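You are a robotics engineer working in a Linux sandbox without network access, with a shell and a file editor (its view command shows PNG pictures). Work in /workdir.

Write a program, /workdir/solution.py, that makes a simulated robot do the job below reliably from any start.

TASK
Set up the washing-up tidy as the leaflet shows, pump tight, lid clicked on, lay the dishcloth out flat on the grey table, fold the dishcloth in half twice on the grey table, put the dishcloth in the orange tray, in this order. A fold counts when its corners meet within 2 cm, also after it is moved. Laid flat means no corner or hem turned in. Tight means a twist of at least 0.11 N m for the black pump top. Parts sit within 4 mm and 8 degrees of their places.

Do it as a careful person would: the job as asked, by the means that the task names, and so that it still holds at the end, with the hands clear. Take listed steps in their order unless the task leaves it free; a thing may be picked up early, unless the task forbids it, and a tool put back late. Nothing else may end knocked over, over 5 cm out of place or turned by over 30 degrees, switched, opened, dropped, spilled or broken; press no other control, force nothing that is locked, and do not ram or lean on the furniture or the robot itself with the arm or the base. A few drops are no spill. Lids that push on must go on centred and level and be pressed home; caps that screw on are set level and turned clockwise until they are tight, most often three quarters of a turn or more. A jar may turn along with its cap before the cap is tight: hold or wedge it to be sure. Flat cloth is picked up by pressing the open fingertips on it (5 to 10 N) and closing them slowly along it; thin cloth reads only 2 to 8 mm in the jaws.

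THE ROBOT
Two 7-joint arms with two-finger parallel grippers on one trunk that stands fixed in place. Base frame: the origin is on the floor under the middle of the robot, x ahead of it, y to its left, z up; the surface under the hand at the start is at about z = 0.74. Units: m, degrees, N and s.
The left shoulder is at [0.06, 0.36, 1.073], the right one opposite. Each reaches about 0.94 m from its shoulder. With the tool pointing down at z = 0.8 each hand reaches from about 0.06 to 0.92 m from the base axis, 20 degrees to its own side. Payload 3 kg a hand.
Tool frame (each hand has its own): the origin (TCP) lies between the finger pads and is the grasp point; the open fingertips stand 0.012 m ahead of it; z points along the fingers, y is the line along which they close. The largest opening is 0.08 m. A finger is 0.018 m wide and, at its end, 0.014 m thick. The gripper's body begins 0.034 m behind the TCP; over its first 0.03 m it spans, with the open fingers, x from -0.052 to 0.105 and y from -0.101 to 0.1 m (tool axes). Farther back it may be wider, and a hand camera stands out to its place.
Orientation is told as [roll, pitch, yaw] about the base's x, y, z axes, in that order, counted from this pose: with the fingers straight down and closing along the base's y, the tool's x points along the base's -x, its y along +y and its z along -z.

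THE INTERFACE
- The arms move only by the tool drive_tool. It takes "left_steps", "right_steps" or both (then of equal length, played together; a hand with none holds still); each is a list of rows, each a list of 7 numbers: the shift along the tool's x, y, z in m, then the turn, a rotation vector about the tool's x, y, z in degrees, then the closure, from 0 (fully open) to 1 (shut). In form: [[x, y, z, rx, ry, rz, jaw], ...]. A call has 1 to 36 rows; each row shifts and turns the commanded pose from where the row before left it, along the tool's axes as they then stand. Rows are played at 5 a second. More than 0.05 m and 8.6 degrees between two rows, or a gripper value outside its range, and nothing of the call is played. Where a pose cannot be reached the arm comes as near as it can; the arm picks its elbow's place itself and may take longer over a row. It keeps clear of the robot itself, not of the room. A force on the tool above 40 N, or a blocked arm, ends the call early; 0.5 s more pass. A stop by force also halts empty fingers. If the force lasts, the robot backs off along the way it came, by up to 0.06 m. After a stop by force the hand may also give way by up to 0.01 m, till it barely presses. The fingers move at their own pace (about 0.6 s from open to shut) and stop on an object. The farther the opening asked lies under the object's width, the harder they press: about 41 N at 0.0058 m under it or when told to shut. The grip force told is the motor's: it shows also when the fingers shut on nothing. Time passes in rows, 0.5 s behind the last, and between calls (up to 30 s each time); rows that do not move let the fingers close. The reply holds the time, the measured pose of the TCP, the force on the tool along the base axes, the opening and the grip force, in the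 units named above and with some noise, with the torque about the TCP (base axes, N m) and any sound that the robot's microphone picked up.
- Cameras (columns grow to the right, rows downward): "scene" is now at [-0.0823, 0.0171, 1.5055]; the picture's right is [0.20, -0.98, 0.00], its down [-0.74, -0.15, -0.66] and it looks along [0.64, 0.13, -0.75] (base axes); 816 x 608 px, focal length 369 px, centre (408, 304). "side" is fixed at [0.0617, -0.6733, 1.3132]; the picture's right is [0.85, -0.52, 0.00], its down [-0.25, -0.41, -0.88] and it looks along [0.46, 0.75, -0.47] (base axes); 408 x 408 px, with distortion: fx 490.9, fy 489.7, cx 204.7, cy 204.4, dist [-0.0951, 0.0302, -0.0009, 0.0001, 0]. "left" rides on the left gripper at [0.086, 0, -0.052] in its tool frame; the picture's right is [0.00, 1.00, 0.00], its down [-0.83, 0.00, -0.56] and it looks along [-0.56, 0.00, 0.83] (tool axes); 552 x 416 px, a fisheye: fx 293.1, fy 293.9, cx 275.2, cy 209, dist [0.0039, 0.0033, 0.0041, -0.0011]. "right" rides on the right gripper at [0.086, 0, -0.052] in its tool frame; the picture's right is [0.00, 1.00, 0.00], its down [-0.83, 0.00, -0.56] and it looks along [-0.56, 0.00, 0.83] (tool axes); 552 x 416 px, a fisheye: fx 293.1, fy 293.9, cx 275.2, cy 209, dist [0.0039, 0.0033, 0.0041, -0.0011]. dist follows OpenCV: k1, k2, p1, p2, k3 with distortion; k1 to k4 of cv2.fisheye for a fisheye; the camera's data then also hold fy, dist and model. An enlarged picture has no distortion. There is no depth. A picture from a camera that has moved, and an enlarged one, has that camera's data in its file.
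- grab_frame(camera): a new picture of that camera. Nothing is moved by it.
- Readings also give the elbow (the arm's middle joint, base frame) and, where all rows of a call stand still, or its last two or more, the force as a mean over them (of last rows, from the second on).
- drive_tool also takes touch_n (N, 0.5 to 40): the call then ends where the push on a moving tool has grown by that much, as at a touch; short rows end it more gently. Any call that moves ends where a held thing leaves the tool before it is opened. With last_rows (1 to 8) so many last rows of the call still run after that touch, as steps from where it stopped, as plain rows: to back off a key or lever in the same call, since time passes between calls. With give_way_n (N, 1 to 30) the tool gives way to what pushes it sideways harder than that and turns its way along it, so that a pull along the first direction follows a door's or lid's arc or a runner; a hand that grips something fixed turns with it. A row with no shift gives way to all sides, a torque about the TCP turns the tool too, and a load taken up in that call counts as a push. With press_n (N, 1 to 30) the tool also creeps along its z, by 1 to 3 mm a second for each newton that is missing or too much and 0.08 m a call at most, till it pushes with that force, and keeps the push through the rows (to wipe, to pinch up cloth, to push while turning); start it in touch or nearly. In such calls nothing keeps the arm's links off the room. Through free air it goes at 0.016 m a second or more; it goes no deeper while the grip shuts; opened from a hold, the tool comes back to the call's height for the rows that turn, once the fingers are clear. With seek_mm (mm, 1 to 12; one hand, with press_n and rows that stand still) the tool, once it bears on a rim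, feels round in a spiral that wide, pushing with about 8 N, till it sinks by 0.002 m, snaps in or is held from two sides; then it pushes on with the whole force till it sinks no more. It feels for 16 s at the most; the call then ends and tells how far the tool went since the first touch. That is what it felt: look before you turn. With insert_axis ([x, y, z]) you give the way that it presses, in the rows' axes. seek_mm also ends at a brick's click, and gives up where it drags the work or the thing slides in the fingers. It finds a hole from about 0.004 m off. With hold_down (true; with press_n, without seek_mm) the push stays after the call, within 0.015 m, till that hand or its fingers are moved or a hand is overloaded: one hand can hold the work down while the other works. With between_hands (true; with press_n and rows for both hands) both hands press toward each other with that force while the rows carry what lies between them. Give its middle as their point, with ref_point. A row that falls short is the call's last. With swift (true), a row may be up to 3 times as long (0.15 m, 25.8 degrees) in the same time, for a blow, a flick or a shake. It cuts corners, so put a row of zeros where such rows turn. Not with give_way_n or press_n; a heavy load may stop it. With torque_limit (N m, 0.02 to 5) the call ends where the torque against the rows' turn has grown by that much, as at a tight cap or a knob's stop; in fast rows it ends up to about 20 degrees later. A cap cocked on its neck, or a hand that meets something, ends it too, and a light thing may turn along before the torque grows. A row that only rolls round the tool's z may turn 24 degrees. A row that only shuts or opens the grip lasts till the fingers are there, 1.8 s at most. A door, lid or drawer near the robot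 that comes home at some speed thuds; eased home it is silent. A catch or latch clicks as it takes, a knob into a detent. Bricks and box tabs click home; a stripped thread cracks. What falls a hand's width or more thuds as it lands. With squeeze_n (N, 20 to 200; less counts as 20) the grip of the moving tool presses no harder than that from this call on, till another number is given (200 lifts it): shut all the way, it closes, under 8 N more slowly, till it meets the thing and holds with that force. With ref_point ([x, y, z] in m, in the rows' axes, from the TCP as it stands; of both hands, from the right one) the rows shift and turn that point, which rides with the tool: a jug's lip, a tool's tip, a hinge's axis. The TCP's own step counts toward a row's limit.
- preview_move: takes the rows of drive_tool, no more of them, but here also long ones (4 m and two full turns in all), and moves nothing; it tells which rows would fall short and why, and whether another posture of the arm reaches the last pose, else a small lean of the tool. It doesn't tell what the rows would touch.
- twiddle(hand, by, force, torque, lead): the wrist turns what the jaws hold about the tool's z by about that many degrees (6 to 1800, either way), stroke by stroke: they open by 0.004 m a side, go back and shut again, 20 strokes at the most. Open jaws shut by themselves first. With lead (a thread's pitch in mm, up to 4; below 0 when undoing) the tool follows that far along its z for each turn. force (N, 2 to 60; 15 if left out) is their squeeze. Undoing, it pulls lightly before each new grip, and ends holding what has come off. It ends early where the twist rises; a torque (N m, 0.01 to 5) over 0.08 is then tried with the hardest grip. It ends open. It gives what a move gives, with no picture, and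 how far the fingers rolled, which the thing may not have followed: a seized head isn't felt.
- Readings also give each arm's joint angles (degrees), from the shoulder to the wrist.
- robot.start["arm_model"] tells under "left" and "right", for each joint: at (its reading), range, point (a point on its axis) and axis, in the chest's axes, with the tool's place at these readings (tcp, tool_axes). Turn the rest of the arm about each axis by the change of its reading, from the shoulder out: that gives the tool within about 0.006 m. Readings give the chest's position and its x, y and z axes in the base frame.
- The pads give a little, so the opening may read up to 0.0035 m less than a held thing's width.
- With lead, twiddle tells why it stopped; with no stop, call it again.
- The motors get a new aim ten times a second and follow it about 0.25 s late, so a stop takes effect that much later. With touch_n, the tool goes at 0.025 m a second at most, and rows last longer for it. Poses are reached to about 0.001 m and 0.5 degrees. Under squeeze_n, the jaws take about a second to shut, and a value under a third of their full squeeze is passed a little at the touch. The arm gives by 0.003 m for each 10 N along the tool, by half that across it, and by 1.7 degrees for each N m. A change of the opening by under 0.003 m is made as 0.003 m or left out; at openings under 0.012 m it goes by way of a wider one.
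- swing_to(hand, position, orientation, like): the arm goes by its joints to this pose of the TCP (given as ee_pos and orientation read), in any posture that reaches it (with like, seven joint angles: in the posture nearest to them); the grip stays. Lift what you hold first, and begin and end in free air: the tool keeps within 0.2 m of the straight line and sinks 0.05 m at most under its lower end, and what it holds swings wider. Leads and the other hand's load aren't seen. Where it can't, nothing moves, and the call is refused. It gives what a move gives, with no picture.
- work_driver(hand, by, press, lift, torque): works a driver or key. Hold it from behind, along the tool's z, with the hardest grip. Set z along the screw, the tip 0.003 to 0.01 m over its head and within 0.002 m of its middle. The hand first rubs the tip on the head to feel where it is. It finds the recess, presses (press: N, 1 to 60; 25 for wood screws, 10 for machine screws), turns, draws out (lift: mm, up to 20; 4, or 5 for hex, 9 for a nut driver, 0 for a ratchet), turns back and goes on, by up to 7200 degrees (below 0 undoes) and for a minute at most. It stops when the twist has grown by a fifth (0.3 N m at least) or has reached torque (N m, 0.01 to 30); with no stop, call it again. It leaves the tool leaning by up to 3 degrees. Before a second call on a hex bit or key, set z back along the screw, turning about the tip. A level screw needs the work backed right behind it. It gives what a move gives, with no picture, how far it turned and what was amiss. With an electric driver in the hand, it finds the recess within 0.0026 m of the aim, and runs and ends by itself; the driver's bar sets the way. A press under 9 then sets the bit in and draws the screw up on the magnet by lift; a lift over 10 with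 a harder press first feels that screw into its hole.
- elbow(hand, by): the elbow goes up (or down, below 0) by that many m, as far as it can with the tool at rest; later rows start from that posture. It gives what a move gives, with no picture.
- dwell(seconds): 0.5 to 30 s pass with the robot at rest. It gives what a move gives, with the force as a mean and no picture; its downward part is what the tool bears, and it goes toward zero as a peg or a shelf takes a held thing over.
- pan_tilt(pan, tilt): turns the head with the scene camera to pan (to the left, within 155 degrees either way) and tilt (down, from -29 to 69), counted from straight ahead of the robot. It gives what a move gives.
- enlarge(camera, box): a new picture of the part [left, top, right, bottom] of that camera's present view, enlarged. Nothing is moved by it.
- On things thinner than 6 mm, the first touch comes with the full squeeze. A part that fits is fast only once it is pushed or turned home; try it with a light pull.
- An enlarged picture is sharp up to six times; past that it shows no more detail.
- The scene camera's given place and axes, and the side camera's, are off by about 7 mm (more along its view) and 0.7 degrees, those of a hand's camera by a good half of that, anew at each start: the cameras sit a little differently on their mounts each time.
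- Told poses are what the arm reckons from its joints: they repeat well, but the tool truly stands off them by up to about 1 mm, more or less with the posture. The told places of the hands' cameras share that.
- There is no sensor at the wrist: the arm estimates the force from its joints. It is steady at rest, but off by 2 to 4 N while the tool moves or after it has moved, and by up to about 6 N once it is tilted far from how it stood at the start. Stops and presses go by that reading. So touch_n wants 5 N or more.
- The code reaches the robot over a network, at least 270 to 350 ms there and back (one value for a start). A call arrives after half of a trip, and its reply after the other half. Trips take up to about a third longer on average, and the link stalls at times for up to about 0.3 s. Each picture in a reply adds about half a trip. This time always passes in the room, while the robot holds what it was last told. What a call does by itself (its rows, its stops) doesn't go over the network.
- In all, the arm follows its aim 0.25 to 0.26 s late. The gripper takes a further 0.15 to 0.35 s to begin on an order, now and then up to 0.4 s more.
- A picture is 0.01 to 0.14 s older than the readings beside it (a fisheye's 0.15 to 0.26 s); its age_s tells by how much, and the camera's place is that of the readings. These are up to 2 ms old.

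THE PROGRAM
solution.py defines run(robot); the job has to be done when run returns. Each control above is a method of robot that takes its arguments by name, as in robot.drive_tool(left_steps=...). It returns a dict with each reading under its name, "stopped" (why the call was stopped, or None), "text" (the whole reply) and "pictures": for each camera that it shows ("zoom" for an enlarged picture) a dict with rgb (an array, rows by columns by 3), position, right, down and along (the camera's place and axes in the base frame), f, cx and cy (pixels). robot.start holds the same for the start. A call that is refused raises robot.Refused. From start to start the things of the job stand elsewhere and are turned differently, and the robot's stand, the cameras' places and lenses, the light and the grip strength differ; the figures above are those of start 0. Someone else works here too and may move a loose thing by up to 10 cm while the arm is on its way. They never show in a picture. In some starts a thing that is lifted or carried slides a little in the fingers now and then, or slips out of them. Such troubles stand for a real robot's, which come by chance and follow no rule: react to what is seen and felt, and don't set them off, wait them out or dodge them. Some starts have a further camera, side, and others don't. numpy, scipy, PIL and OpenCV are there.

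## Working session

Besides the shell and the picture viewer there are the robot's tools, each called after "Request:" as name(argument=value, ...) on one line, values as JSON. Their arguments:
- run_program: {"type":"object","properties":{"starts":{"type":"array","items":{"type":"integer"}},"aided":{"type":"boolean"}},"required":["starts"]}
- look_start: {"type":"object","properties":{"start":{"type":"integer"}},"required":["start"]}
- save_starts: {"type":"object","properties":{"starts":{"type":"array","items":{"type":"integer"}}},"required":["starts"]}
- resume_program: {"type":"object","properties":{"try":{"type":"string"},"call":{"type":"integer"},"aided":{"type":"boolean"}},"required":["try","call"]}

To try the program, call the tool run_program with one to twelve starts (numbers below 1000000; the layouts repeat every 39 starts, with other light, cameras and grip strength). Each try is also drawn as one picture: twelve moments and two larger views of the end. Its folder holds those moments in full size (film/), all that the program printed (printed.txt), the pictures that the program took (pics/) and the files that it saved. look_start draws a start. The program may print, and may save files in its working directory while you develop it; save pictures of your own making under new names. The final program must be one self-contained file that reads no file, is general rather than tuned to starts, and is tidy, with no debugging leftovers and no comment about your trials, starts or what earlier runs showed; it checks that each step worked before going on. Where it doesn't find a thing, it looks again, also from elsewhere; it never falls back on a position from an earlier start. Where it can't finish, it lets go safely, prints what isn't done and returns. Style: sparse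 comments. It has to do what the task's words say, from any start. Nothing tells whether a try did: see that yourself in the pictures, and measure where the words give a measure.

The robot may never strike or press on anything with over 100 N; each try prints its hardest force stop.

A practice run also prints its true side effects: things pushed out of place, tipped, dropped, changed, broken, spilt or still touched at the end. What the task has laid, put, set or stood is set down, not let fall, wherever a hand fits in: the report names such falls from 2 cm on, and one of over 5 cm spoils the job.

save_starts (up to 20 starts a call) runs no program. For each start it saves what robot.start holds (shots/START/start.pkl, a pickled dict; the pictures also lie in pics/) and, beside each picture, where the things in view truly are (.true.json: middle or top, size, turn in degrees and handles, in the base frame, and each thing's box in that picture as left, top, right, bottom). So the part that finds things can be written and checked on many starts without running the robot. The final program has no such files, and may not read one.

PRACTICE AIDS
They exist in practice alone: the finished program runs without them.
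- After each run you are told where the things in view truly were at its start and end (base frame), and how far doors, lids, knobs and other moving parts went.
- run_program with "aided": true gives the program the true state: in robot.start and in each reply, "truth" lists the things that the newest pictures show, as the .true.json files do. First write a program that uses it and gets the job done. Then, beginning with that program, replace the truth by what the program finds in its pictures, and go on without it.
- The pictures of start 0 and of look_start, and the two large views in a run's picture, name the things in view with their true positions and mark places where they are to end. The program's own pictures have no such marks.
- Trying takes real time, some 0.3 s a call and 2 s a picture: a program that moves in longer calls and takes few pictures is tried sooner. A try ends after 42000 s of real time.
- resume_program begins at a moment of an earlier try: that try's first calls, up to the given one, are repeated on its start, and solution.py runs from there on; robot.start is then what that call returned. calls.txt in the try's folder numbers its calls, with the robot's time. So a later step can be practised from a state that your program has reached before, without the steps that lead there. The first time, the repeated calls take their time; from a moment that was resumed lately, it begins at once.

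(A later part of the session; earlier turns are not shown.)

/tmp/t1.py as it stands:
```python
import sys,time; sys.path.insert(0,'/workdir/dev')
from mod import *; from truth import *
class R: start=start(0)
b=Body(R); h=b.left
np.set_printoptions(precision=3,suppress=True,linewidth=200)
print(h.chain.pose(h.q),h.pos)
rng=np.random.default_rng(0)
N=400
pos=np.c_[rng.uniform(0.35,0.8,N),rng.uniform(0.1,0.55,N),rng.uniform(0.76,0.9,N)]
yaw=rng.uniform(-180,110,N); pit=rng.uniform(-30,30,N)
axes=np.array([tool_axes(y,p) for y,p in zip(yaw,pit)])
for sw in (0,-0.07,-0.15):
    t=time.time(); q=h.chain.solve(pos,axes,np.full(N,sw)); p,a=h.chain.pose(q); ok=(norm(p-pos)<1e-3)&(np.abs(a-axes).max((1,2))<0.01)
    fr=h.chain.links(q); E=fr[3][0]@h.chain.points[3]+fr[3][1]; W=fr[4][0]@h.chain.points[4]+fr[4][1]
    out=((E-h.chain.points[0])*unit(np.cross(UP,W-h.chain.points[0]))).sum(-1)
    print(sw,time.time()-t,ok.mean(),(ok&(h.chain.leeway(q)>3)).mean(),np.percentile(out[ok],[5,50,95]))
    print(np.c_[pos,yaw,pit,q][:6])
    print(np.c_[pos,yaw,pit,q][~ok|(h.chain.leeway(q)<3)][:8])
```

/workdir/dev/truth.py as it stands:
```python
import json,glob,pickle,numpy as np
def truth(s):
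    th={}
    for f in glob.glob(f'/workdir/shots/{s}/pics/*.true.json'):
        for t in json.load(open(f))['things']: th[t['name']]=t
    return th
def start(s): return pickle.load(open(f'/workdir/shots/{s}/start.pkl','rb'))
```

```bash
cd /workdir; cat dev/cl2.py; cat dev/t1.py
```

```text
CLOTH = (0.33, 0.275)
Tip = namedtuple('Tip', 'pos inward fill')
Pinch = namedtuple('Pinch', 'pos inward opening slack', defaults=[0])
# A way to take a corner: its place down the side hem and along the held one, closing direction, opening, where the cloth leaves the jaws,
# the step back that lays the flap out, and the shift and pull as the jaws open.
Nip = namedtuple('Nip', 'down along angle opening foot jog shift pull')
NIPS = {'bis': Nip(0.014, 0.014, 45, 0.036, (0.027, 0.027), 0, 0.022, 0.004),
        'cross': Nip(0.022, 0.022, -45, 0.046, (0.022, 0.03), 0, 0, 0.004),
        'hem1': Nip(0.028, 0.014, 0, 0.058, (0.057, 0.018), 0, 0.03, 0.008),
        'hem2': Nip(0.055, 0.014, 0, 0.058, (0.084, 0.018), 0.022, 0.03, 0.04)}
Stop = namedtuple('Stop', 'pos inward share tilt', defaults=[1, 0])
Hold = namedtuple('Hold', 'station flip skew lean end_lean')


def disc(radius):
    return cv2.getStructuringElement(cv2.MORPH_ELLIPSE, (2 * radius + 1,) * 2)


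class Outline:
    STEP = 0.001

    def __init__(self, view, centre, half=0.3):
        self.grid = ground_grid(at_height(centre, TABLE + 0.003), half, self.STEP)
        self.image = view.sample(self.grid)
        red, green, blue = np.log(cv2.GaussianBlur(self.image, (0, 0), 1.0) + 6).transpose(2, 0, 1)
        tint, warmth = green - (red + blue) / 2, green - red
        grey = (np.abs(tint - 0.015) < 0.05) & (np.abs(warmth) < 0.25) & (green > 3.5)
        tint, warmth = tint - np.median(tint[grey]), warmth - np.median(warmth[grey])
        cells = cv2.morphologyEx(((tint > 0.17) & (warmth > 0.15)).astype(np.uint8), cv2.MORPH_OPEN, disc(1))
        mask = cv2.dilate(cells, disc(10)) & (tint > 0.055) & (warmth > 0.03)
        mask = cv2.morphologyEx(cv2.morphologyEx(mask, cv2.MORPH_CLOSE, disc(4)), cv2.MORPH_OPEN, disc(2))
        contours = cv2.findContours(mask, cv2.RETR_EXTERNAL, cv2.CHAIN_APPROX_NONE)[0]
        contour = max(contours, key=cv2.contourArea)
        self.mask = cv2.drawContours(np.zeros_like(mask), [contour], 0, 1, -1)
        self.index = contour[:, 0, 1], contour[:, 0, 0]
        self.edge = self.grid[self.index]
        self.area = self.mask.sum() * self.STEP ** 2
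        self.centre = self.grid[self.mask > 0].mean(0)

    def tips(self):
        kernel = disc(26).astype(np.float32)
        fill = cv2.filter2D(self.mask.astype(np.float32), -1, kernel / kernel.sum())[self.index]
        tips = []
        for i in np.flatnonzero((fill <= ndimage.minimum_filter1d(fill, 51, mode='wrap')) & (fill < 0.42)):
            near = (self.mask > 0) & (norm(self.grid - self.edge[i]) < 0.04)
            if all(norm(self.edge[i] - tip.pos) > 0.02 for tip in tips):
                tips.append(Tip(self.edge[i], unit(self.grid[near].mean(0) - self.edge[i]), fill[i]))
        return tips

    def quad(self):
        """Corners where straight lines fitted to the four sides meet."""
        rect = cv2.boxPoints(cv2.minAreaRect((self.edge[:, :2] * 1000).astype(np.float32))) / 1000
        lines = []
        for a, b in zip(rect, np.roll(rect, -1, 0)):
            along = unit(b - a)
            out = vec(along[1], -along[0])
            s, d = (self.edge[:, :2] - a) @ along / norm(b - a), (self.edge[:, :2] - a) @ out
            side = (s > 0.15) & (s < 0.85) & (np.abs(d) < 0.04)
            slope, offset = np.polyfit(s[side], d[side], 1) if side.sum() > 20 else (0, 0)
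            lines.append((a + offset * out, b - a + slope * out))
        return np.array([vec(p + u * np.linalg.solve(np.c_[u, -v], q - p)[0], TABLE) for (p, u), (q, v) in zip(lines, lines[1:] + lines[:1])])


def cloth_truth(say=None):
    c = _LOG['truth']['dishcloth']
    if say is not None: log('CLOTH', say, c['own_corners'], c['lies_open'], c['top_z'], {k: v for k, v in c.items() if k not in ('own_corners', 'lies_open', 'top_z', 'name', 'centre', 'corners', 'box')} or '')
    return np.array(c['own_corners']), c['lies_open']


def spins(v):
    return spin(v.reshape(-1, 3)).reshape(v.shape + (3,))


def cloth_axes(hand, style, pos, inward, share=1, tilt=0):
    """Closing along `inward`, leaning about that line; high up, the tool also leans out to spare the arm's reach."""
    flip, skew, lean, end_lean = np.asarray(style, float).T
    inward, lean, tilt = np.broadcast_arrays(inward + (1 - share) * skew, lean + share * (end_lean - lean), tilt)
    axes = spins(lean[..., None] * heading(inward)) @ spins(tilt[..., None] * heading(inward + 90)) @ spins((inward + flip)[..., None] * UP) @ tool_axes(0)
    wrist = pos - 0.207 * axes[..., 2] - hand.chain.points[0]
    excess = np.clip(norm(wrist) - 0.755, 0, 0.1) * np.clip((pos[..., 2] - TABLE - 0.04) / 0.06, 0, 1)
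    return spins(300 * excess[..., None] * unit(np.cross(wrist, UP))) @ axes


class Laundry:
    def __init__(self, body, room):
        self.body, self.room = body, room
        self.hands = body.left, body.right
        self.n = 0
        self.lane = room.wall - 0.459 - 0.16
        self.near = max(room.front + 0.012, 0.34)
        self.centre = vec(self.near + 0.165, self.lane, TABLE)
        self.holds = {}

    def solids(self):
        return self.room.solids('cloth')

    def park(self, hand):
        pos = vec(0.4, self.lane + 0.36 * hand.side, 1.08)
        if norm(hand.pos - pos) > 0.03:
            options = [(pos, tool_axes(yaw), abs(yaw) / 50, None) for yaw in (0, -20, 20)]
            hand.swing(hand.stations(options, self.solids(), hand.gap, 0.0), self.solids())

    def look(self, hand, tag=''):
        r = self.body.call('grab_frame', camera=hand.name)
        return View(r['pictures'][hand.name], hand.axes)

    def scene(self, tag):
        self.body.call('enlarge', camera='scene', box=[320, 190, 600, 400]); cloth_truth(tag)

    def survey(self, tag, centre=None, distance=0.45):
        hand = self.body.right
        centre = self.centre if centre is None else centre
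        self.park(hand.other)
        hand.swing(hand.stations(viewpoints(centre, distance), self.solids(), hand.gap, 0.0), self.solids())
        r = self.body.call('enlarge', camera=hand.name, box=[110, 0, 440, 295])
        outline = Outline(View(r['pictures']['zoom']), centre)
        C, op = cloth_truth(tag)
        im = outline.image[..., ::-1].astype(np.uint8).copy(); self.n += 1
        px = lambda p: (int((outline.grid[0, 0, 1] - p[1]) * 1000), int((outline.grid[0, 0, 0] - p[0]) * 1000))
        for i, c in enumerate(C): cv2.circle(im, px(c), 2, (0, 0, 255), -1); cv2.putText(im, str(i), px(c), 0, 0.5, (0, 255, 255))
        cv2.putText(im, '%s %.2f' % (tag, op), (75, 110), 0, 0.7, (0, 255, 255), 2)
        cv2.imwrite('top%02d.png' % self.n, im[70:530, 70:530])
        return outline

    def tray_grips(self, pose):
        ahead = max((s * pose.axes[:, 1] for s in (1, -1)), key=lambda a: a[0])
        return at_height(pose.pos - 0.1185 * ahead, TABLE + 0.02), bearing(ahead)

    def slide_tray(self, goal):
        hand, room = self.body.right, self.room
        rim, yaw = self.tray_grips(room.things['tray'])
        end, end_yaw = self.tray_grips(goal)
        hand.set_gap(0.03)
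        options = [(rim, tool_axes(yaw + turn), cost, None) for turn, cost in ((-90, 0), (90, 1))]
        station = hand.swing(hand.stations(options, room.solids('cloth', 'tray'), 0.03, 0.07), room.solids('cloth'))
        hand.move(station.pos, touch_n=8)
        hand.set_gap(0)
        axes = spin((end_yaw - yaw) * UP) @ station.axes
        if end[0] > rim[0]: self.duet({hand: [(vec(rim[0], end[1], rim[2]), axes), (end, axes)]}, step=0.025, turn=4)
        else: self.duet({hand: [(vec(end[0], rim[1], rim[2]), station.axes), (end, axes)]}, step=0.025, turn=4)
        hand.set_gap(0.03)
        hand.move(hand.pos + 0.1 * UP)
        room.things['tray'] = goal

    def plan(self, pinches, courses):
        """Postures from which the hands can pinch and then follow their courses of (position, closing direction)."""
        solids, plans = self.solids(), []
        for hand, pinch in pinches.items():
            low = at_height(pinch.pos, TABLE + 0.021)
            styles = lattice([-90, 90], np.linspace(-pinch.slack, pinch.slack, 5 if pinch.slack else 1), [0, -15, 15, -30, 30], [0])
            options = [(low, axes, abs(style[1]) / 20 + abs(style[2]) / 15, tuple(style[:3])) for style, axes in zip(styles, cloth_axes(hand, styles, low, pinch.inward, 0))]
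            stations = hand.stations(options, solids, pinch.opening, 0.07, alone=True, keep=len(options))
            stations = [s for i, s in enumerate(stations) if sum(s.tag == t.tag for t in stations[:i]) < 2]
            holds = [Hold(s, *s.tag, lean) for s in stations for lean in (0, -15, 15, -30, 30) if abs(lean - s.tag[2]) <= (30 if pinch.slack else 15)]
            if not holds:
                return 99, None
            pos, *rest = (np.array(column)[:, None] for column in zip(Stop(low, pinch.inward, 0), *(Stop(*c) for c in courses[hand])))
            axes = cloth_axes(hand, [h[1:] for h in holds], pos, *rest)
            q, fine = hand.chain.follow(np.array([h.station.q for h in holds]), np.broadcast_to(pos, axes.shape[:-1]), axes)
            cost = (np.array([h.station.cost + (abs(h.end_lean) + abs(h.end_lean - h.lean)) / 30 for h in holds])
                    + np.maximum(20 - hand.chain.leeway(q).min(0), 0) / 10 + np.maximum(50 - q[..., 3].min(0), 0) / 6
                    + 20 * (1 - fine.mean(0)) + 20 * ~fine.all(0))
            order = np.argsort(cost)
            keep = [i for n, i in enumerate(order) if sum(holds[i][1:4] == holds[j][1:4] for j in order[:n]) < (1 if pinch.slack else 4)][:36]
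            hulls = hand.hull(q[np.r_[0:len(q) - 1:2, -1]][:, keep])
            room = clearance(solids[1:], hulls).min(0)
            plans.append(([holds[i] for i in keep], cost[keep] + crowding(room / 2) + 20 * (room < 0.003), hulls))
        if len(plans) == 1:
            return plans[0][1].min(), {hand: plans[0][0][plans[0][1].argmin()] for hand in pinches}
        (firsts, first_cost, first_hulls), (seconds, second_cost, second_hulls) = plans
        apart = np.array([separation(first_hulls[:, i, None], second_hulls).min(0) for i in range(len(firsts))])
        cost = first_cost[:, None] + second_cost + crowding(apart / 2) + 40 * (apart < 0.004)
        i, j = np.unravel_index(cost.argmin(), cost.shape)
        return cost[i, j], dict(zip(pinches, (firsts[i], seconds[j])))

    def pinch(self, pinches, holds, force=7):
        """The hands hover, go down and pinch; returns those that hold cloth."""
        self.holds = holds
        self.body.play({h: [(h.aim.pos, h.aim.axes, 1 - p.opening / OPEN)] for h, p in pinches.items()})
        middle = np.mean([p.pos for p in pinches.values()], 0)
        for hand in sorted(pinches, key=lambda h: h.side):
            if hand.other not in pinches or hand.side < 0: self.park(hand.other)
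            station = holds[hand].station
            aside = station.above + 0.04 * unit(at_height(station.pos - middle, 0)) + 0.02 * UP
            q = hand.chain.approach(station.q, aside, station.axes, 5)
            if norm(hand.chain.pose(q)[0] - aside) < 0.001 and q[3] > 30:
                station = station._replace(above=aside, q=q)
            hand.swing([station], self.solids())
            p = pinches[hand]; log('   pinch', hand.name, p.pos, 'dir %.0f' % p.inward, np.array(holds[hand][1:]), 'yaw %.0f' % (bearing(-station.axes[:, 0])), np.round(hand.q))
        self.duet({h: [(s.above, s.axes), (at_height(s.pos, TABLE + 0.034), s.axes), (at_height(s.pos, TABLE + 0.026), s.axes)] for h, (s, *_) in holds.items()}, step=0.025)
        self.bear({h: s.pos for h, (s, *_) in holds.items()}, force)
        count = 8 if self.slow else 1
        self.body.play({h: [(h.aim.pos, h.aim.axes, 1 - (0.014 + share * (p.opening - 0.014)) * (share > 0) / OPEN) for share in np.linspace(1, 0, count + 1)[1:]] for h, p in pinches.items()})
        if any(h.gap > 0.012 for h in holds):
            self.body.play({h: h.path(count=2) for h in holds})
        log('   HELD', [(h.name[0], h.gap) for h in holds])
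        return [h for h in holds if h.gap > 0.0012]
    thick = 0
    slow = False

    def bear(self, places, force):
        """Sets the fingertips down at these places till each hand bears on the table with about that force."""
        rest = {h: h.force[2] for h in places}
        heights = {h: TABLE + 0.0135 + 0.009 * norm(h.axes[:2, 2]) + self.thick - GIVE * force * 0.7 for h in places}
        for attempt in range(4):
            ways = {h: h.path(at_height(p, heights[h]), count=1 if attempt else 4) for h, p in places.items()}
            self.body.play({h: way + way[-1:] for h, way in ways.items()})
            missing = {h: force - (h.force[2] - rest[h] + (h.pos[2] - heights[h]) / GIVE) / 2 for h in places}
            log('   bear', [(round(h.force[2] - rest[h], 1), round((h.pos[2] - heights[h]) / GIVE, 1)) for h in places])
            if max(np.abs(list(missing.values()))) < 0.3 * force + 0.5:
                break
            heights = {h: heights[h] - GIVE * missing[h] for h in places}

    def follow(self, courses, **options):
        return self.duet({h: [(p, cloth_axes(h, self.holds[h][1:], p, *rest)) for p, *rest in course]
                          for h, course in courses.items()}, **options)

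    def duet(self, ways, step=0.03, turn=7.0, check=True, **options):
        paths = {hand: [] for hand in ways}
        for goals in zip(*ways.values()):
            starts = {hand: paths[hand][-1] if paths[hand] else hand.aim for hand in ways}
            count = max(len(hand.path(*goal, step, turn, start=starts[hand])) for hand, goal in zip(ways, goals))
            for hand, goal in zip(ways, goals):
                paths[hand] += hand.path(*goal, step, turn, count, starts[hand])
        Q = {}
        if check:
            S = {}
            for hand, poses in paths.items():
                q, fine = hand.chain.follow(hand.q, np.array([p[0] for p in poses]), np.array([p[1] for p in poses]))
                S[hand] = hand.spheres(q); Q[hand] = q[-1]
                room = clearance(self.solids()[1:], S[hand]).min()
                if not fine.all() or room < 0.005: log('   WARN', hand.name, 'fine %.2f' % fine.mean(), 'room %.3f' % room, np.round(q[-1]))
            if len(S) == 2:
                gap = min(clearance([cluster(a)], b) for a, b in zip(*S.values()))
                if gap < 0.01: log('   WARN hands %.3f' % gap)
        reply = self.body.play(paths, **options)
        for h, q in Q.items():
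            if np.abs(q - h.q).max() > 6 and not reply['stopped']: log('   DRIFT', h.name, np.round(q), np.round(h.q))
        return reply

    def let_go(self, shifts, openings, pulls=None):
        """Opens by degrees while each hand shifts, so that the finger on the cloth's side stays where it is."""
        shares = np.linspace(0, 1, 6)
        paths = {h: [(h.aim.pos + lagging * shift, h.aim.axes, 1 - max(share * openings[h], 0.014) / OPEN)
                     for lagging, share in zip(shares, [*shares[1:], 1])] for h, shift in shifts.items()}
< truncated lines 246-276 >
...= pinches[left].pos - pinches[right].pos
        middle, span = at_height(pinches[right].pos + across / 2, TABLE + 0.1), norm(across)
        way = self.laying(sum(CLOTH) - edge, np.mean([n.foot[0] for n in nips.values()]), away)
        top = vec(np.clip(way[0][0], self.near + 0.08, 0.68), self.lane + 0.015, 1.1)
        closing, lifts, courses = {}, {}, {}
        for hand, pinch in pinches.items():
            turn = swing + wrap(180 * away + senses[hand] * nips[hand].angle - pinch.inward - swing)
            closing[hand] = pinch.inward + turn
            arm = hand.side * unit(across) / 2
            lifts[hand] = [(middle - 0.03 * UP + arm * max(0.92 * span, 0.19), pinch.inward, 0)] + [
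                (middle + s * (top - middle) + spin(s * wrap(90 - bearing(across)) * UP) @ arm * max(0.92 * span, 0.205), pinch.inward + s * turn, s) for s in np.linspace(0, 1, 9)[1:]]
            out = vec(0, hand.side * (edge / 2 - nips[hand].foot[1]), 0)
            courses[hand] = lifts[hand] + [(p + out, closing[hand], 1) for p in [top, *way, at_height(way[-1] + nips[hand].shift * heading(180 * (not away)), TABLE + 0.02)]]
        cost, holds = self.plan(pinches, courses)
        return cost + 2 * (not away), (pinches, holds, lifts, top, closing, away, nips)
    slack = 20

    def give_up(self, pinches):
        self.let_go({h: np.zeros(3) for h in pinches}, {h: p.opening for h, p in pinches.items()}); self.rise(list(pinches))

    def spread(self, plan):
        left, right = self.hands
        pinches, holds, lifts, top, closing, away, nips = plan
        if len(self.pinch(pinches, holds, 8)) < 2:
            return self.give_up(pinches)
        if norm(left.pos - right.pos) < 0.19:
            self.duet({h: [(h.pos + 0.015 * UP, None)] for h in pinches}, check=False)
            if self.follow({h: lift[:1] for h, lift in lifts.items()}, step=0.005, touch_n=7)['stopped']:
                log('   TOO SHORT'); return self.give_up(pinches)
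        else:
            self.follow({h: lift[:1] for h, lift in lifts.items()})
        self.follow({h: lift[1:] for h, lift in lifts.items()}, step=0.048, turn=8.4)
        if min(left.gap, right.gap) > 0.0008:
            self.duet({h: [(top + vec(0, 0.21 * h.side, 0), None)] for h in pinches}, step=0.0035, touch_n=5, check=False)
        span = norm(left.pos - right.pos)
        edge = span + sum(n.foot[1] for n in nips.values())
        log('   SPAN %.3f edge %.3f' % (span, edge), 'away' if away else 'toward'); self.scene('hang')
        depth = 0.24 if edge > 0.375 else CLOTH[1] if edge > 0.305 else CLOTH[0]
        ahead = heading(180 * (not away))
        way = self.laying(depth, np.mean([n.foot[0] for n in nips.values()]), away)
        self.follow({h: [(p + vec(0, (span / 2 - 0.002) * h.side, 0), closing[h], 1) for p in way] for h in pinches}, step=0.03)
        for h in pinches: self.look(h)
        cloth_truth('laid')
        self.bear({h: h.aim.pos + nips[h].jog * heading(closing[h]) for h in pinches}, 4)
        self.let_go({h: -nips[h].shift * heading(closing[h]) for h in pinches}, {h: nips[h].opening + 0.002 for h in pinches},
                    {h: (nips[h].pull + 0.006) * ahead + vec(0, 0.003 * h.side, 0) for h in pinches})
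        for h in pinches: self.look(h)
        self.rise(self.hands)

    def plan_drape(self, points, inward, opening, length, place, direction, roll, low, shift=0.0, height=0.0, twists=None, run_up=0.03):
        """Pinch at the points, lift till `length` hangs, and lay it down moving along `direction`, ending over `place`."""
        plans = []
        middle = np.mean(points, 0)
        for hands in (self.hands, self.hands[::-1]):
            for swing in twists or {wrap(direction - inward), wrap(direction - inward + 180)}:
                if abs(swing) > 125 and not twists: continue
                ahead = heading(direction)
                offset = -shift * heading(direction - swing)
                high = length + 0.04 + height
                start, top = at_height(middle, TABLE + high), at_height(place - (length + run_up) * ahead, TABLE + high)
                way = [(at_height(middle + offset, TABLE + z), 0) for z in (0.05, 0.5 * high)] + [(start + s * (top - start), s * swing) for s in np.linspace(0, 1, 7)]
                way += [(at_height(place - back * ahead, TABLE + z), swing) for back, z in (
                    (length + run_up - 0.005, length + 0.02), (0.68 * length, 0.62 * length + 0.005), (0.35 * length, 0.3 * length + low - 0.01), (0.02, low + 0.01), (0, low))]
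                pinches = {h: Pinch(p + offset, inward, opening) for h, p in zip(hands, points)}
                courses = {h: [(p + spin(t * UP) @ (point - middle), inward + t, min(n / 8, 1), max(n - 10, 0) / 3 * roll * (heading(inward + t) @ ahead))
                               for n, (p, t) in enumerate(way)] for h, point in zip(hands, points)}
                cost, holds = self.plan(pinches, courses)
                plans.append((cost + abs(swing) / 90, pinches, holds, courses, direction))
        return min(plans, key=lambda p: p[0]) if plans else (99,)

    def drape(self, plan, force, least=0.0012, undo=False):
        cost, pinches, holds, courses, direction = plan
        hands, ahead = list(pinches), heading(direction)
        self.pinch(pinches, holds, force)
        if min(h.gap for h in hands) < least:
            self.give_up(pinches); return False
        self.follow({h: c[:9] for h, c in courses.items()}, step=0.025)
        self.scene('hang')
        self.follow({h: c[9:] for h, c in courses.items()}, step=0.02)
        for h in hands: self.look(h)
        cloth_truth('laid')
        if undo:
            self.bear({h: h.aim.pos for h in hands}, 4)
        self.let_go({h: (0.02 if undo else 0.016) * ahead for h in hands}, {h: 0.04 if undo else 0.03 for h in hands})
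        self.rise(hands)
        return True


def fake_quad(q, stage): return q


def spread_of(C): return norm(C[:, None] - C).max()


def run(robot):
    body, room = Body(robot), Room()
    eyes = TrueEyes(body, room)
    k = STARTS.index(start_no())
    try:
        job = Laundry(body, room)
        job.park(body.left); job.park(body.right); eyes.look('scene')
        home = room.things['tray']
        job.slide_tray(upright((min(room.front + 0.45, 0.825) + 0.12, room.wall - 0.459 - 0.335, TABLE), 90))
        centre = room.cloth[:, :3].mean(0)
        job.slow = k % 2 == 1
        misses, passes, used = 0, 0, set()
        for attempt in range(7):
            outline = job.survey('pass%d' % attempt, centre if passes == 0 else None)
            C, op = cloth_truth()
            log('RESULT pass', passes, op, norm(C - np.roll(C, 1, 0)).round(3), (C[:, 2] * 1000 - 741).round())
            if passes >= 2 and op >= 0.98 or passes >= 3 and op >= 0.94 or passes == 4 or attempt == 6: break
            tips = outline.tips()
            which = [int(norm((C - t.pos)[:, :2]).argmin()) if norm((C - t.pos)[:, :2]).min() < 0.022 else None for t in tips]
            style = ['corner', 'hem1', 'hem2'][k % 3] if op > 0.75 else ['corner', 'hem1'][(k // 2 + misses) % 2]
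            names = [style if style != 'corner' else 'bis' if w in (1, 3) else 'cross' for w in which]
            job.slack = 10 if op > 0.75 else 25
            pairs = []
            for i, a in enumerate(tips):
                for j, b in enumerate(tips[:i]):
                    d = norm(a.pos - b.pos)
                    score = (which[i] is not None) + (which[j] is not None) + 2 * d - 4 * abs(a.fill - 0.25) - 4 * abs(b.fill - 0.25)
                    edge = CLOTH[1]
                    if None not in (which[i], which[j]):
                        score += {0: -3, 1: 2, 2: 0, 3: 2}[abs(which[i] - which[j])]
                        if {which[i], which[j]} in ({0, 3}, {1, 2}): edge = CLOTH[0]
                        score -= 30 * (C[which[i], 2] + C[which[j], 2] - 2 * TABLE) + 0.3 * len({which[i], which[j]} & used)
                    if d > 0.15: pairs.append((score, i, j, edge))
            pairs.sort(reverse=True)
            plans = []
            for score, i, j, edge in pairs[:4]:
                for order in ((i, j), (j, i)):
                    cost, plan = job.plan_spread([tips[n] for n in order], [NIPS[names[n]] for n in order], outline.centre, edge)
                    if plan: log('   option', [(which[n], names[n]) for n in order], 'score %.2f cost %.1f' % (score, cost))
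                    if plan and plan[1]: plans.append((cost - 12 * score, [(which[n], names[n]) for n in order], plan))
                if plans and min(p[0] for p in plans) + 12 * score < 12: break
            _, chosen, plan = min(plans, key=lambda p: p[0])
            log('CHOSEN', chosen)
            n = _LOG['n']; job.spread(plan)
            if _LOG['n'] - n > 18 and job.hands[0].pos[2] < 1: passes += 1; used = {c[0] for c in chosen}
            else: misses += 1
        if op < 0.85: return

        # fold 1
        opening, shift = [(0.058, 0), (0.044, 0.0035), (0.058, 0.0035)][k // 2 % 3]
        roll, low = 0, 0.022
        for attempt in range(2):
            quad = fake_quad(outline.quad(), 0)
            mids = (quad + np.roll(quad, -1, 0)) / 2
            i = int(norm(mids[1] - mids[3]) < norm(mids[0] - mids[2]))
            a, b = mids[i], mids[i + 2]; half = norm(mids[1 - i] - mids[3 - i]) / 2
            u = unit(b - a)
            plans = []
            for direction in (70, -70, 110, -110):
                place = vec(job.near + 0.17, job.lane + 0.02, TABLE) + (half / 2 - opening / 2) * heading(direction)
                plans.append(job.plan_drape([a + 0.02 * u, b - 0.02 * u], bearing(u) + 90, opening, half - opening / 2, place, direction, roll, low, shift))
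            log('   fold1 options', [round(p[0], 1) for p in plans])
            plan = min(plans, key=lambda p: p[0])
            if job.drape(plan, 8): break
            outline = job.survey('missed'); opening += 0.012
        else: return
        outline = job.survey('fold1', distance=0.38); C, op = cloth_truth()
        first = plan[4]
        D = norm(C[:, None] - C) + np.eye(4)
        log('RESULT fold1', k, (opening, shift), first, D.min(1).round(3), op, _LOG['truth']['dishcloth']['top_z'])

        # fold 2
        opening, force = [(0.058, 8), (0.068, 8), (0.078, 8), (0.058, 5)][k // 3]
        roll, low, shift = [(0, 0.021, 0), (0, 0.024, 0.007), (25, 0.034, 0)][k % 3]
        for attempt in range(3):
            quad = fake_quad(outline.quad(), (1, first))
            mids = (quad + np.roll(quad, -1, 0)) / 2
            i = int(norm(mids[1] - mids[3]) < norm(mids[0] - mids[2]))
            a, b = sorted((mids[i], mids[i + 2]), key=lambda p: p @ heading(first)); half = norm(mids[1 - i] - mids[3 - i]) / 2
            u = unit(b - a)
            points = [a + 0.016 * u, b - 0.024 * u]
            job.thick = 0.002
            plans = []
            for direction in (0, 180):
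                place = vec(job.near + 0.15, job.lane + 0.09, TABLE) + (half / 2 - opening / 2) * heading(direction)
                plans.append(job.plan_drape(points, bearing(u) + 90, opening, half - opening / 2, place, direction, roll, low, shift))
            log('   fold2 options', [round(p[0], 1) for p in plans])
            plan = min(plans, key=lambda p: p[0])
            if job.drape(plan, force, 0.0031 if attempt < 2 else 0.001): break
            outline = job.survey('missed', distance=0.38); opening = [0.066, 0.056][attempt % 2]; force = 11
        else: return
        outline = job.survey('fold2', place, distance=0.34); C, op = cloth_truth()
        log('RESULT fold2', k, (opening, force, roll, low, shift), plan[4], '%.3f' % spread_of(C), ((C - C.mean(0))[:, :2] * 1000).round().tolist(), op, _LOG['truth']['dishcloth']['top_z'])

        # carry
        quad = fake_quad(outline.quad(), (2, plan[4]))
        job.slide_tray(home)
        mids = (quad + np.roll(quad, -1, 0)) / 2
        crease = mids[np.argmax(mids @ heading(plan[4]))]
        inward = unit(quad.mean(0) - crease); length = 2 * norm(quad.mean(0) - crease)
        job.thick = 0.005
        centre, opening = [(0.025, 0.058), (0.012, 0.044), (0.03, 0.076)][k // 2 % 3]
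        length -= centre + opening / 2 - 0.01
        ahead = max((s * home.axes[:, 1] for s in (1, -1)), key=lambda a: -a @ inward)
        direction = bearing(ahead)
        plan = job.plan_drape([crease + centre * inward], bearing(inward), opening, length, at_height(home.pos + 0.035 * ahead, TABLE), direction, 0, 0.036, height=0.02, twists=[wrap(direction - bearing(-inward))])
        log('   carry cost %.1f' % plan[0])
        if job.drape(plan, 9, undo=k % 2 == 0):
            job.survey('moved', home.pos, distance=0.34); C, op = cloth_truth()
            log('RESULT moved', k, (centre, opening), '%.3f' % spread_of(C), ((C - C.mean(0))[:, :2] * 1000).round().tolist(), op, _LOG['truth']['dishcloth']['top_z'])
    except Trouble as e:
        log('TROUBLE', e); print('TROUBLE', e)


STARTS = [11, 9, 0, 10, 12, 15, 16, 19, 14, 7, 4, 17]
import sys; sys.path.insert(0,'/workdir/dev')
from fake import *
import time
for n in map(int,sys.argv[1:]):
    print('=====',n)
    mod.start_no=lambda:n
    f=Fake(n); f.start['pictures']['zoom']=f.start['pictures']['right']
    orig=f.drive_tool; st={'n':0}
    def dt(**kw):
        if kw.get('touch_n')==5 and len(kw['left_steps'])>14: kw={k:v[:5] for k,v in kw.items() if 'steps' in k}; stop='touch'
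        else: stop=None
        r=orig(**kw); r['stopped']=stop
        for h in('left','right'):
            if r[h+'_finger_gap']<0.001: r[h+'_finger_gap']=0.004
            if r[h+'_ee_pos'][2]<0.756: r[h+'_ft_force']=[0,0,12 if r[h+'_finger_gap']>0.01 else 8]
        return r
    f.drive_tool=dt
    t=f.T['grey table']['top']; x=max(t[0]-0.3525+0.012,0.34); y=t[1]-0.16
    def rect(c,a,b,d): return np.array([vec(c,TABLE)+i*a/2*heading(d)+j*b/2*heading(d+90) for i,j in((-1,1),(-1,-1),(1,-1),(1,1))])
    flat=rect((x+.165,y),.328,.276,0)
    def ct(say=None):
        c=f.T['dishcloth']
        if say and say.startswith('pass'): st['n']+=1
        if st['n']<2: return np.array(c['own_corners']),0.3
        if st['n']==2: return flat,0.9
        if say=='fold2' or st.get('f'): st['f']=1; return np.array([[x+0.08,y,TABLE]]*4),0.25
        return flat,0.99
    def tips(self):
        C=ct()[0]; m=C.mean(0)
        return [mod.Tip(at_height(c,TABLE),unit(at_height(m-c,0)),0.25) for c in C]
    O=mod.Outline
    class Out(O):
        def __init__(s,*a):
            O.__init__(s,*a); s.centre=ct()[0].mean(0) if st['n'] else np.array(f.T['dishcloth']['centre'])
    Out.tips=tips; Out.quad=lambda s:None; mod.Outline=Out
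    mod.cloth_truth=ct; mod.fake_quad=lambda q,s: flat if s==0 else rect((x+.17,y),.164,.276,s[1]) if s[0]==1 else rect((x+.15,y+.06),.138,.164,s[1])
    t0=time.time(); mod.run(f); print('cpu %.1f'%(time.time()-t0),'sim %.0f'%f.t); mod.Outline=O
```

```bash
cd /workdir; sed -n 240,282p dev/cl2.py; cat dev/fake.py; cat dev/lg.sh
```

```text
    def let_go(self, shifts, openings, pulls=None):
        """Opens by degrees while each hand shifts, so that the finger on the cloth's side stays where it is."""
        shares = np.linspace(0, 1, 6)
        paths = {h: [(h.aim.pos + lagging * shift, h.aim.axes, 1 - max(share * openings[h], 0.014) / OPEN)
                     for lagging, share in zip(shares, [*shares[1:], 1])] for h, shift in shifts.items()}
        if pulls:
            for h, path in paths.items():
                path += [(path[-1][0] + s * pulls[h], *path[-1][1:]) for s in np.linspace(0, 1, 5)]
        self.body.play(paths)

    def rise(self, hands):
        middle = np.mean([h.aim.pos for h in hands], 0)
        self.duet({h: [(at_height(h.aim.pos, max(h.aim.pos[2] + 0.02, TABLE + 0.06)), None),
                       (at_height(h.aim.pos + 0.02 * unit(h.aim.pos - middle), max(h.aim.pos[2] + 0.04, TABLE + 0.11)), None)] for h in hands}, check=False)

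    def laying(self, depth, foot, away):
        """Way of the hands that lays down a cloth of this depth, held `foot` from its hem."""
        hanging, far = depth - foot, min(self.room.front + 0.44, 0.815)
        first = max(self.room.front + 0.015, self.near - 0.03)
        start, end = (first, first + hanging + 0.03) if away else (min(far - 0.01, self.near + depth + 0.06), self.near + 0.015 + foot)
        profile = [(0, hanging + 0.06), (0.06, hanging + 0.01), (0.33, 0.72 * hanging), (0.6, 0.43 * hanging), (0.88, 0.07), (1, 0.036 + 0.012 * (foot > 0.07))]
        return [vec(start + s * (end - start), self.lane, TABLE + h) for s, h in profile]

    def plan_spread(self, tips, nips, centre, edge):
        left, right = self.hands
        across = at_height(tips[0].pos - tips[1].pos, 0)
        swing = wrap(90 - bearing(across))
        if abs(swing) > 115:
            return 99, None
        away = (centre - tips[0].pos) @ np.cross(across, UP) < 0
        nips, pinches, senses = dict(zip(self.hands, nips)), {}, {}
        for hand, tip in zip(self.hands, tips):
            nip, senses[hand] = nips[hand], hand.side * (1 if away else -1)
            down = bearing(tip.inward) - 45 * senses[hand]
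            pinches[hand] = Pinch(tip.pos + nip.down * heading(down) + nip.along * heading(down + 90 * senses[hand]), down + senses[hand] * nip.angle, nip.opening, self.slack)
        across = pinches[left].pos - pinches[right].pos
        middle, span = at_height(pinches[right].pos + across / 2, TABLE + 0.1), norm(across)
        way = self.laying(sum(CLOTH) - edge, np.mean([n.foot[0] for n in nips.values()]), away)
        top = vec(np.clip(way[0][0], self.near + 0.08, 0.68), self.lane + 0.015, 1.1)
        closing, lifts, courses = {}, {}, {}
        for hand, pinch in pinches.items():
            turn = swing + wrap(180 * away + senses[hand] * nips[hand].angle - pinch.inward - swing)
"""Kinematic stand-in for the robot: only for catching coding errors and timing plans."""
import sys; sys.path.insert(0,'/workdir/dev')
import numpy as np, mod
from mod import *
from truth import truth, start
class Fake:
    class Refused(Exception): pass
    def __init__(s,n):
        s.start=dict(start(n)); s.T=truth(n); s.start['truth']=list(s.T.values()); s.b=Body(s); s.t=0; s.first=True
        s.q={h.name:h.q for h in (s.b.left,s.b.right)}; s.gap={'left':0.08,'right':0.08}
    def reply(s):
        r={'t':s.t,'stopped':None,'text':'','pictures':s.start['pictures']}
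        for h in (s.b.left,s.b.right):
            p,a=h.chain.pose(s.q[h.name]); n=h.name
            r.update({n+'_ee_pos':p.round(4).tolist(),n+'_orientation':Rotation.from_matrix(a*[-1,1,-1]).as_euler('xyz',degrees=True).round(1).tolist(),n+'_ft_force':[0,0,0],n+'_ft_torque':[0,0,0],n+'_joint angles':s.q[n].round(1).tolist(),n+'_finger_gap':s.gap[n],n+'_grasp_force':0})
        return r
    def swing_to(s,hand,position,orientation,like): s.q[hand]=np.array(like); s.t+=2; return s.reply()
    def drive_tool(s,left_steps=None,right_steps=None,**kw):
        for h,rows in ((s.b.left,left_steps),(s.b.right,right_steps)):
            if not rows: continue
            p,a=h.chain.pose(s.q[h.name])
            for r in rows:
                assert norm(np.array(r[:3]))<0.0501 and (norm(np.array(r[3:6]))<8.6 or abs(r[5])<24.01),r
                p=p+a@r[:3]; a=a@spin(r[3:6]); s.q[h.name]=h.chain.approach(s.q[h.name],p,a,3); s.gap[h.name]=0.08*(1-r[6])
        s.t+=0.8+0.2*len(left_steps or right_steps); return s.reply()
    def __getattr__(s,n): return lambda **kw: s.reply()
#!/bin/bash
cat "$@" | sed -e "s/'T', \[[^]]*\], //g" -e 's/{.*}//' -e "s/[(),']//g" | cut -c1-${W:-200}
```

```bash
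cd /workdir; cat dev/asm0.py; cat dev/truth.py dev/pic.py dev/sheet.py
```

```text
# Grip heights over the part's foot, and how far the foot goes into its seat.
GRIPS = {'bottle': (0.069, 0.074), 'dish': (0.029,), 'brush': (0.052,), 'tin': (0.052, 0.062), 'lid': (0.0185,)}
WIDTH = {'bottle': 0.05, 'dish': 0.056, 'brush': 0.032, 'tin': 0.044, 'lid': 0.045, 'pump': 0.034}
SINK = {'bottle': 0.016, 'dish': 0.016, 'brush': 0.024, 'tin': 0.016, 'lid': 0.006}
YAWS = np.arange(-180, 180, 10.0)
RISE = 0.12


class Assembly:
    def __init__(self, body, room, eyes):
        self.body, self.room, self.eyes, self.hand = body, room, eyes, body.left

    def park(self, hand, pos):
        options = [(vec(pos), tool_axes(yaw), abs(yaw) / 50, None) for yaw in (0, -20, 20)]
        hand.swing(hand.stations(options, self.room.solids(), hand.gap, 0.0), self.room.solids())

    def stations_at(self, name, foot, pitch, gap, heights, rise=RISE, holder=None):
        options = [(foot + h * UP, tool_axes(yaw, pitch), 30 * (h - heights[0]), (pitch, h)) for yaw in YAWS for h in heights]
        near = solids_of(name, upright(foot))
        return self.hand.stations(options, self.room.solids(name, holder), gap, rise, near=near, margin=0.0005 if holder else 0.003)

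    def plan_carry(self, name):
        best = None
        for pitch in (0, 10, -10, 20, -20, 30, -30, 40, -40):
            if best and best[0] < abs(pitch) / 10:
                break
            for h in GRIPS[name]:
                h += 0.009 * abs(np.sin(np.radians(pitch))) * (name in ('dish', 'lid'))
                picks = self.stations_at(name, self.room.things[name].pos, pitch, min(WIDTH[name] + 0.02, OPEN), [h])
                puts = picks and self.put_stations(name, pitch, h)
                if puts:
                    cost = abs(pitch) / 10 + picks[0].cost + puts[0].cost + 30 * (h - GRIPS[name][0])
                    if not best or cost < best[0]:
                        best = cost, picks
        if not best:
            raise Trouble(f'the {name} cannot be reached')
        log('plan', name, round(best[0], 2), best[1][0].tag, 'room %.4f' % best[1][0].room, np.round(best[1][0].q))
        return best[1]

    def put_stations(self, name, pitch, h):
        holder = {'brush': 'dish', 'lid': 'tin'}.get(name, 'base')
        return self.stations_at(name, self.room.seat(name), pitch, WIDTH[name] + 0.008, [h], holder=holder)

    def pick(self, name, stations):
        hand, room = self.hand, self.room
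        hand.set_gap(min(WIDTH[name] + 0.02, OPEN))
        station = hand.swing(stations, room.solids())
        was = room.things[name]
        self.eyes.look()
        hand.move(station.pos + 0.06 * UP, touch_n=8)
        self.eyes.look()
        if norm(room.things[name].pos - was.pos) > 0.004:
            hand.move(station.above)
            return None
        if hand.move(station.pos, touch_n=8)['stopped']:
            raise Trouble('touched')
        hand.set_gap(0)
        show(name)
        hand.move(station.above, step=0.02)
        show(name)
        self.held = Pose((was.pos - station.pos) @ station.axes, station.axes.T @ was.axes)
        hand.load = spheres_of(name, self.held)
        room.things.pop(name)
        return station

    def put(self, name, station):
        hand, room = self.hand, self.room
        station = hand.swing(self.put_stations(name, *station.tag), room.solids(), level=12)
        self.eyes.look(); show(name); room.things.pop(name, None)
        pos = room.seat(name) + station.tag[1] * UP
        hand.move(pos + (SINK[name] + 0.012) * UP, station.axes)
        hand.move(pos - 0.006 * UP, touch_n=6, step=0.004)
        log('   short by %.4f' % (hand.pos[2] - pos[2]))
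        if hand.pos[2] - pos[2] > 0.003:
            hand.press(10, 10, seek_mm=4)
            log('   short by %.4f' % (hand.pos[2] - pos[2]))
        if name == 'lid':
            for f in (10, 20, 30):
                hand.press(f, 10); show(name, 'tin')
            hand.move(hand.pos + 0.01 * UP, step=0.002); show(name, 'tin')
            hand.move(pos - 0.006 * UP, touch_n=6, step=0.004)
        hand.set_gap(WIDTH[name] + 0.008)
        hand.load = np.zeros((0, 4))
        hand.move(hand.pos + RISE * UP)
        self.eyes.look(); show(name, 'base')

    def carry(self, name):
        station = None
        while not station:
            station = self.pick(name, self.plan_carry(name))
        self.put(name, station)

    def collar_grips(self, pose, pitch, yaws=YAWS):
        return [(on(pose, (0, 0, 0.062)), pose.axes @ tool_axes(yaw, pitch), 0, (pitch, yaw)) for yaw in yaws]

    def pump_puts(self, pitch, yaw):
        options = [self.collar_grips(upright(self.room.seat('pump'), y), pitch, [yaw])[0] for y in YAWS]
        return self.hand.stations(options, self.room.solids('pump', 'bottle'), 0.06, 0.09, near=solids_of('bottle', self.room.things['bottle']))

    def plan_pump(self):
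        pump, best = self.room.things['pump'], None
        lying = pump.axes[2, 2] < 0.7
        level = bearing(np.cross(UP, pump.axes[:, 2]) @ pump.axes) + 90
        for pitch in (45, 35, 55, -45, -35, -55, 25) if lying else (0, 15, -15, 30, -30):
            if best and best[0] < 5:
                break
            options = self.collar_grips(pump, pitch, (level, level + 180) if lying else [y for y in YAWS if abs(wrap(y, 180)) <= 5])
            picks = self.hand.stations(options, self.room.solids('pump'), 0.054, RISE, near=solids_of('pump', pump), margin=0.0015)
            puts = picks and self.pump_puts(*picks[0].tag)
            log('   pump pitch', pitch, picks and picks[0].cost, puts and puts[0].cost)
            if puts and (not best or picks[0].cost + puts[0].cost < best[0]):
                best = picks[0].cost + puts[0].cost, picks
        if not best:
            raise Trouble('the pump cannot be reached')
        log('plan', 'pump', round(best[0], 2), best[1][0].tag, 'room %.4f' % best[1][0].room, np.round(best[1][0].q))
        return best[1]

    def fit_pump(self):
        hand, room = self.hand, self.room
        station = None
        while not station:
            station = self.pick('pump', self.plan_pump())
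        station = hand.swing(self.pump_puts(*station.tag), room.solids())
        self.eyes.look(); show('pump', 'bottle'); room.things.pop('pump', None)
        hand.move(station.pos - 0.02 * UP, touch_n=5, step=0.004); show('pump', 'bottle')
        self.eyes.look()
        hand.press(8, 6); show('pump', 'bottle')
        if abs(station.tag[0]) > 20:
            hand.set_gap(0.06); show('pump', 'bottle')
            hand.load = np.zeros((0, 4))
            hand.move(hand.pos + 0.09 * UP)
            self.eyes.look(); show('pump', 'bottle')
            pump = room.things['pump']
            pump = upright(at_height(room.things['bottle'].pos, pump.pos[2]), bearing(pump.axes[:, 0]))
            options = self.collar_grips(pump, 0, [y for y in YAWS if abs(wrap(y, 180)) <= 5])
            station = hand.swing(hand.stations(options, room.solids('pump', 'bottle'), 0.06, 0.08), room.solids())
            self.eyes.look()
            hand.move(station.pos, touch_n=6)
            hand.set_gap(0); show('pump', 'bottle')
        mode = start_no() // 39
        top = hand.pos + 0.003 * UP
        hand.move(top - 0.003 * UP); hand.set_gap(0.07)
        start = spin(45 * UP) @ hand.aim.axes
        for stroke in range(9 if mode in (0, 4) else 7):
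            top = top - 0.0005 * UP * (stroke < 5)
            hand.move(top, start, turn=8); hand.set_gap(0)
            force = (10, 10, 10, 10, 10, 10, 16, 22, 28)[stroke] if mode in (0, 4) else 22
            hand.move(top - GIVE * force * UP)
            if mode in (0, 4):
                for k in range(1 if stroke < 4 else 4):
                    hand.move(axes=spin((-90 if stroke < 4 else -22.5) * UP) @ hand.aim.axes, turn=5)
            elif mode == 3 and stroke >= 4:
                log(self.body.call('twiddle', hand='left', by=40, torque=0.15, force=40, lead=2.5)['text'][-400:]); show('pump', 'bottle')
                hand.resync(True, False)
            else:
                hand.move(axes=spin(-90 * UP) @ hand.aim.axes, turn=5, torque_limit={1: 0.12, 2: 0.2, 3: 0.3}[mode])
            hand.move(top); hand.set_gap(0.07)
        hand.set_gap(OPEN)
        hand.move(hand.pos + 0.09 * UP)
        self.eyes.look(); show('pump', 'bottle', 'base')


def run(robot):
    body, room = Body(robot), Room()
    eyes = TrueEyes(body, room)
    job = Assembly(body, room, eyes)
    try:
        job.park(body.right, (0.38, -0.4, 1.1))
        job.park(body.left, (0.42, 0.3, 1.1))
        eyes.look('scene'); eyes.look()
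        if start_no() % 39 in (4, 14):
            job.carry('tin'); job.carry('lid')
        else:
            job.carry('bottle'); job.fit_pump()
    except Trouble as e:
        log('TROUBLE', e); print('TROUBLE', e)
import json,glob,pickle,numpy as np
def truth(s):
    th={}
    for f in glob.glob(f'/workdir/shots/{s}/pics/*.true.json'):
        for t in json.load(open(f))['things']: th[t['name']]=t
    return th
def start(s): return pickle.load(open(f'/workdir/shots/{s}/start.pkl','rb'))
import json,cv2,numpy as np
def load(path):
    p=json.load(open(path[:-4]+'.json'))
    for k in('position','right','down','along','dist'):
        if k in p: p[k]=np.array(p[k],float)
    p['rgb']=cv2.imread(path)[...,::-1].copy(); return p
import sys, numpy as np, cv2
def sheet(paths, out, cols=3, scale=1.0, labels=None):
    ims=[]
    for i,p in enumerate(paths):
        im=cv2.imread(p) if isinstance(p,str) else p.copy()
        if scale!=1: im=cv2.resize(im,None,fx=scale,fy=scale,interpolation=cv2.INTER_AREA if scale<1 else cv2.INTER_CUBIC)
        lab=labels[i] if labels else (p.replace('/pics','')[-28:] if isinstance(p,str) else str(i))
        cv2.putText(im,str(lab),(4,14),0,0.45,(0,255,255),1)
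        ims.append(im)
    h=max(i.shape[0] for i in ims); w=max(i.shape[1] for i in ims)
    rows=(len(ims)+cols-1)//cols
    S=np.zeros((rows*h,cols*w,3),np.uint8)
    for i,im in enumerate(ims):
        r,c=divmod(i,cols); S[r*h:r*h+im.shape[0],c*w:c*w+im.shape[1]]=im
    cv2.imwrite(out,S)
if __name__=='__main__':
    sheet(sys.argv[4:],sys.argv[1],int(sys.argv[2]),float(sys.argv[3]))
```

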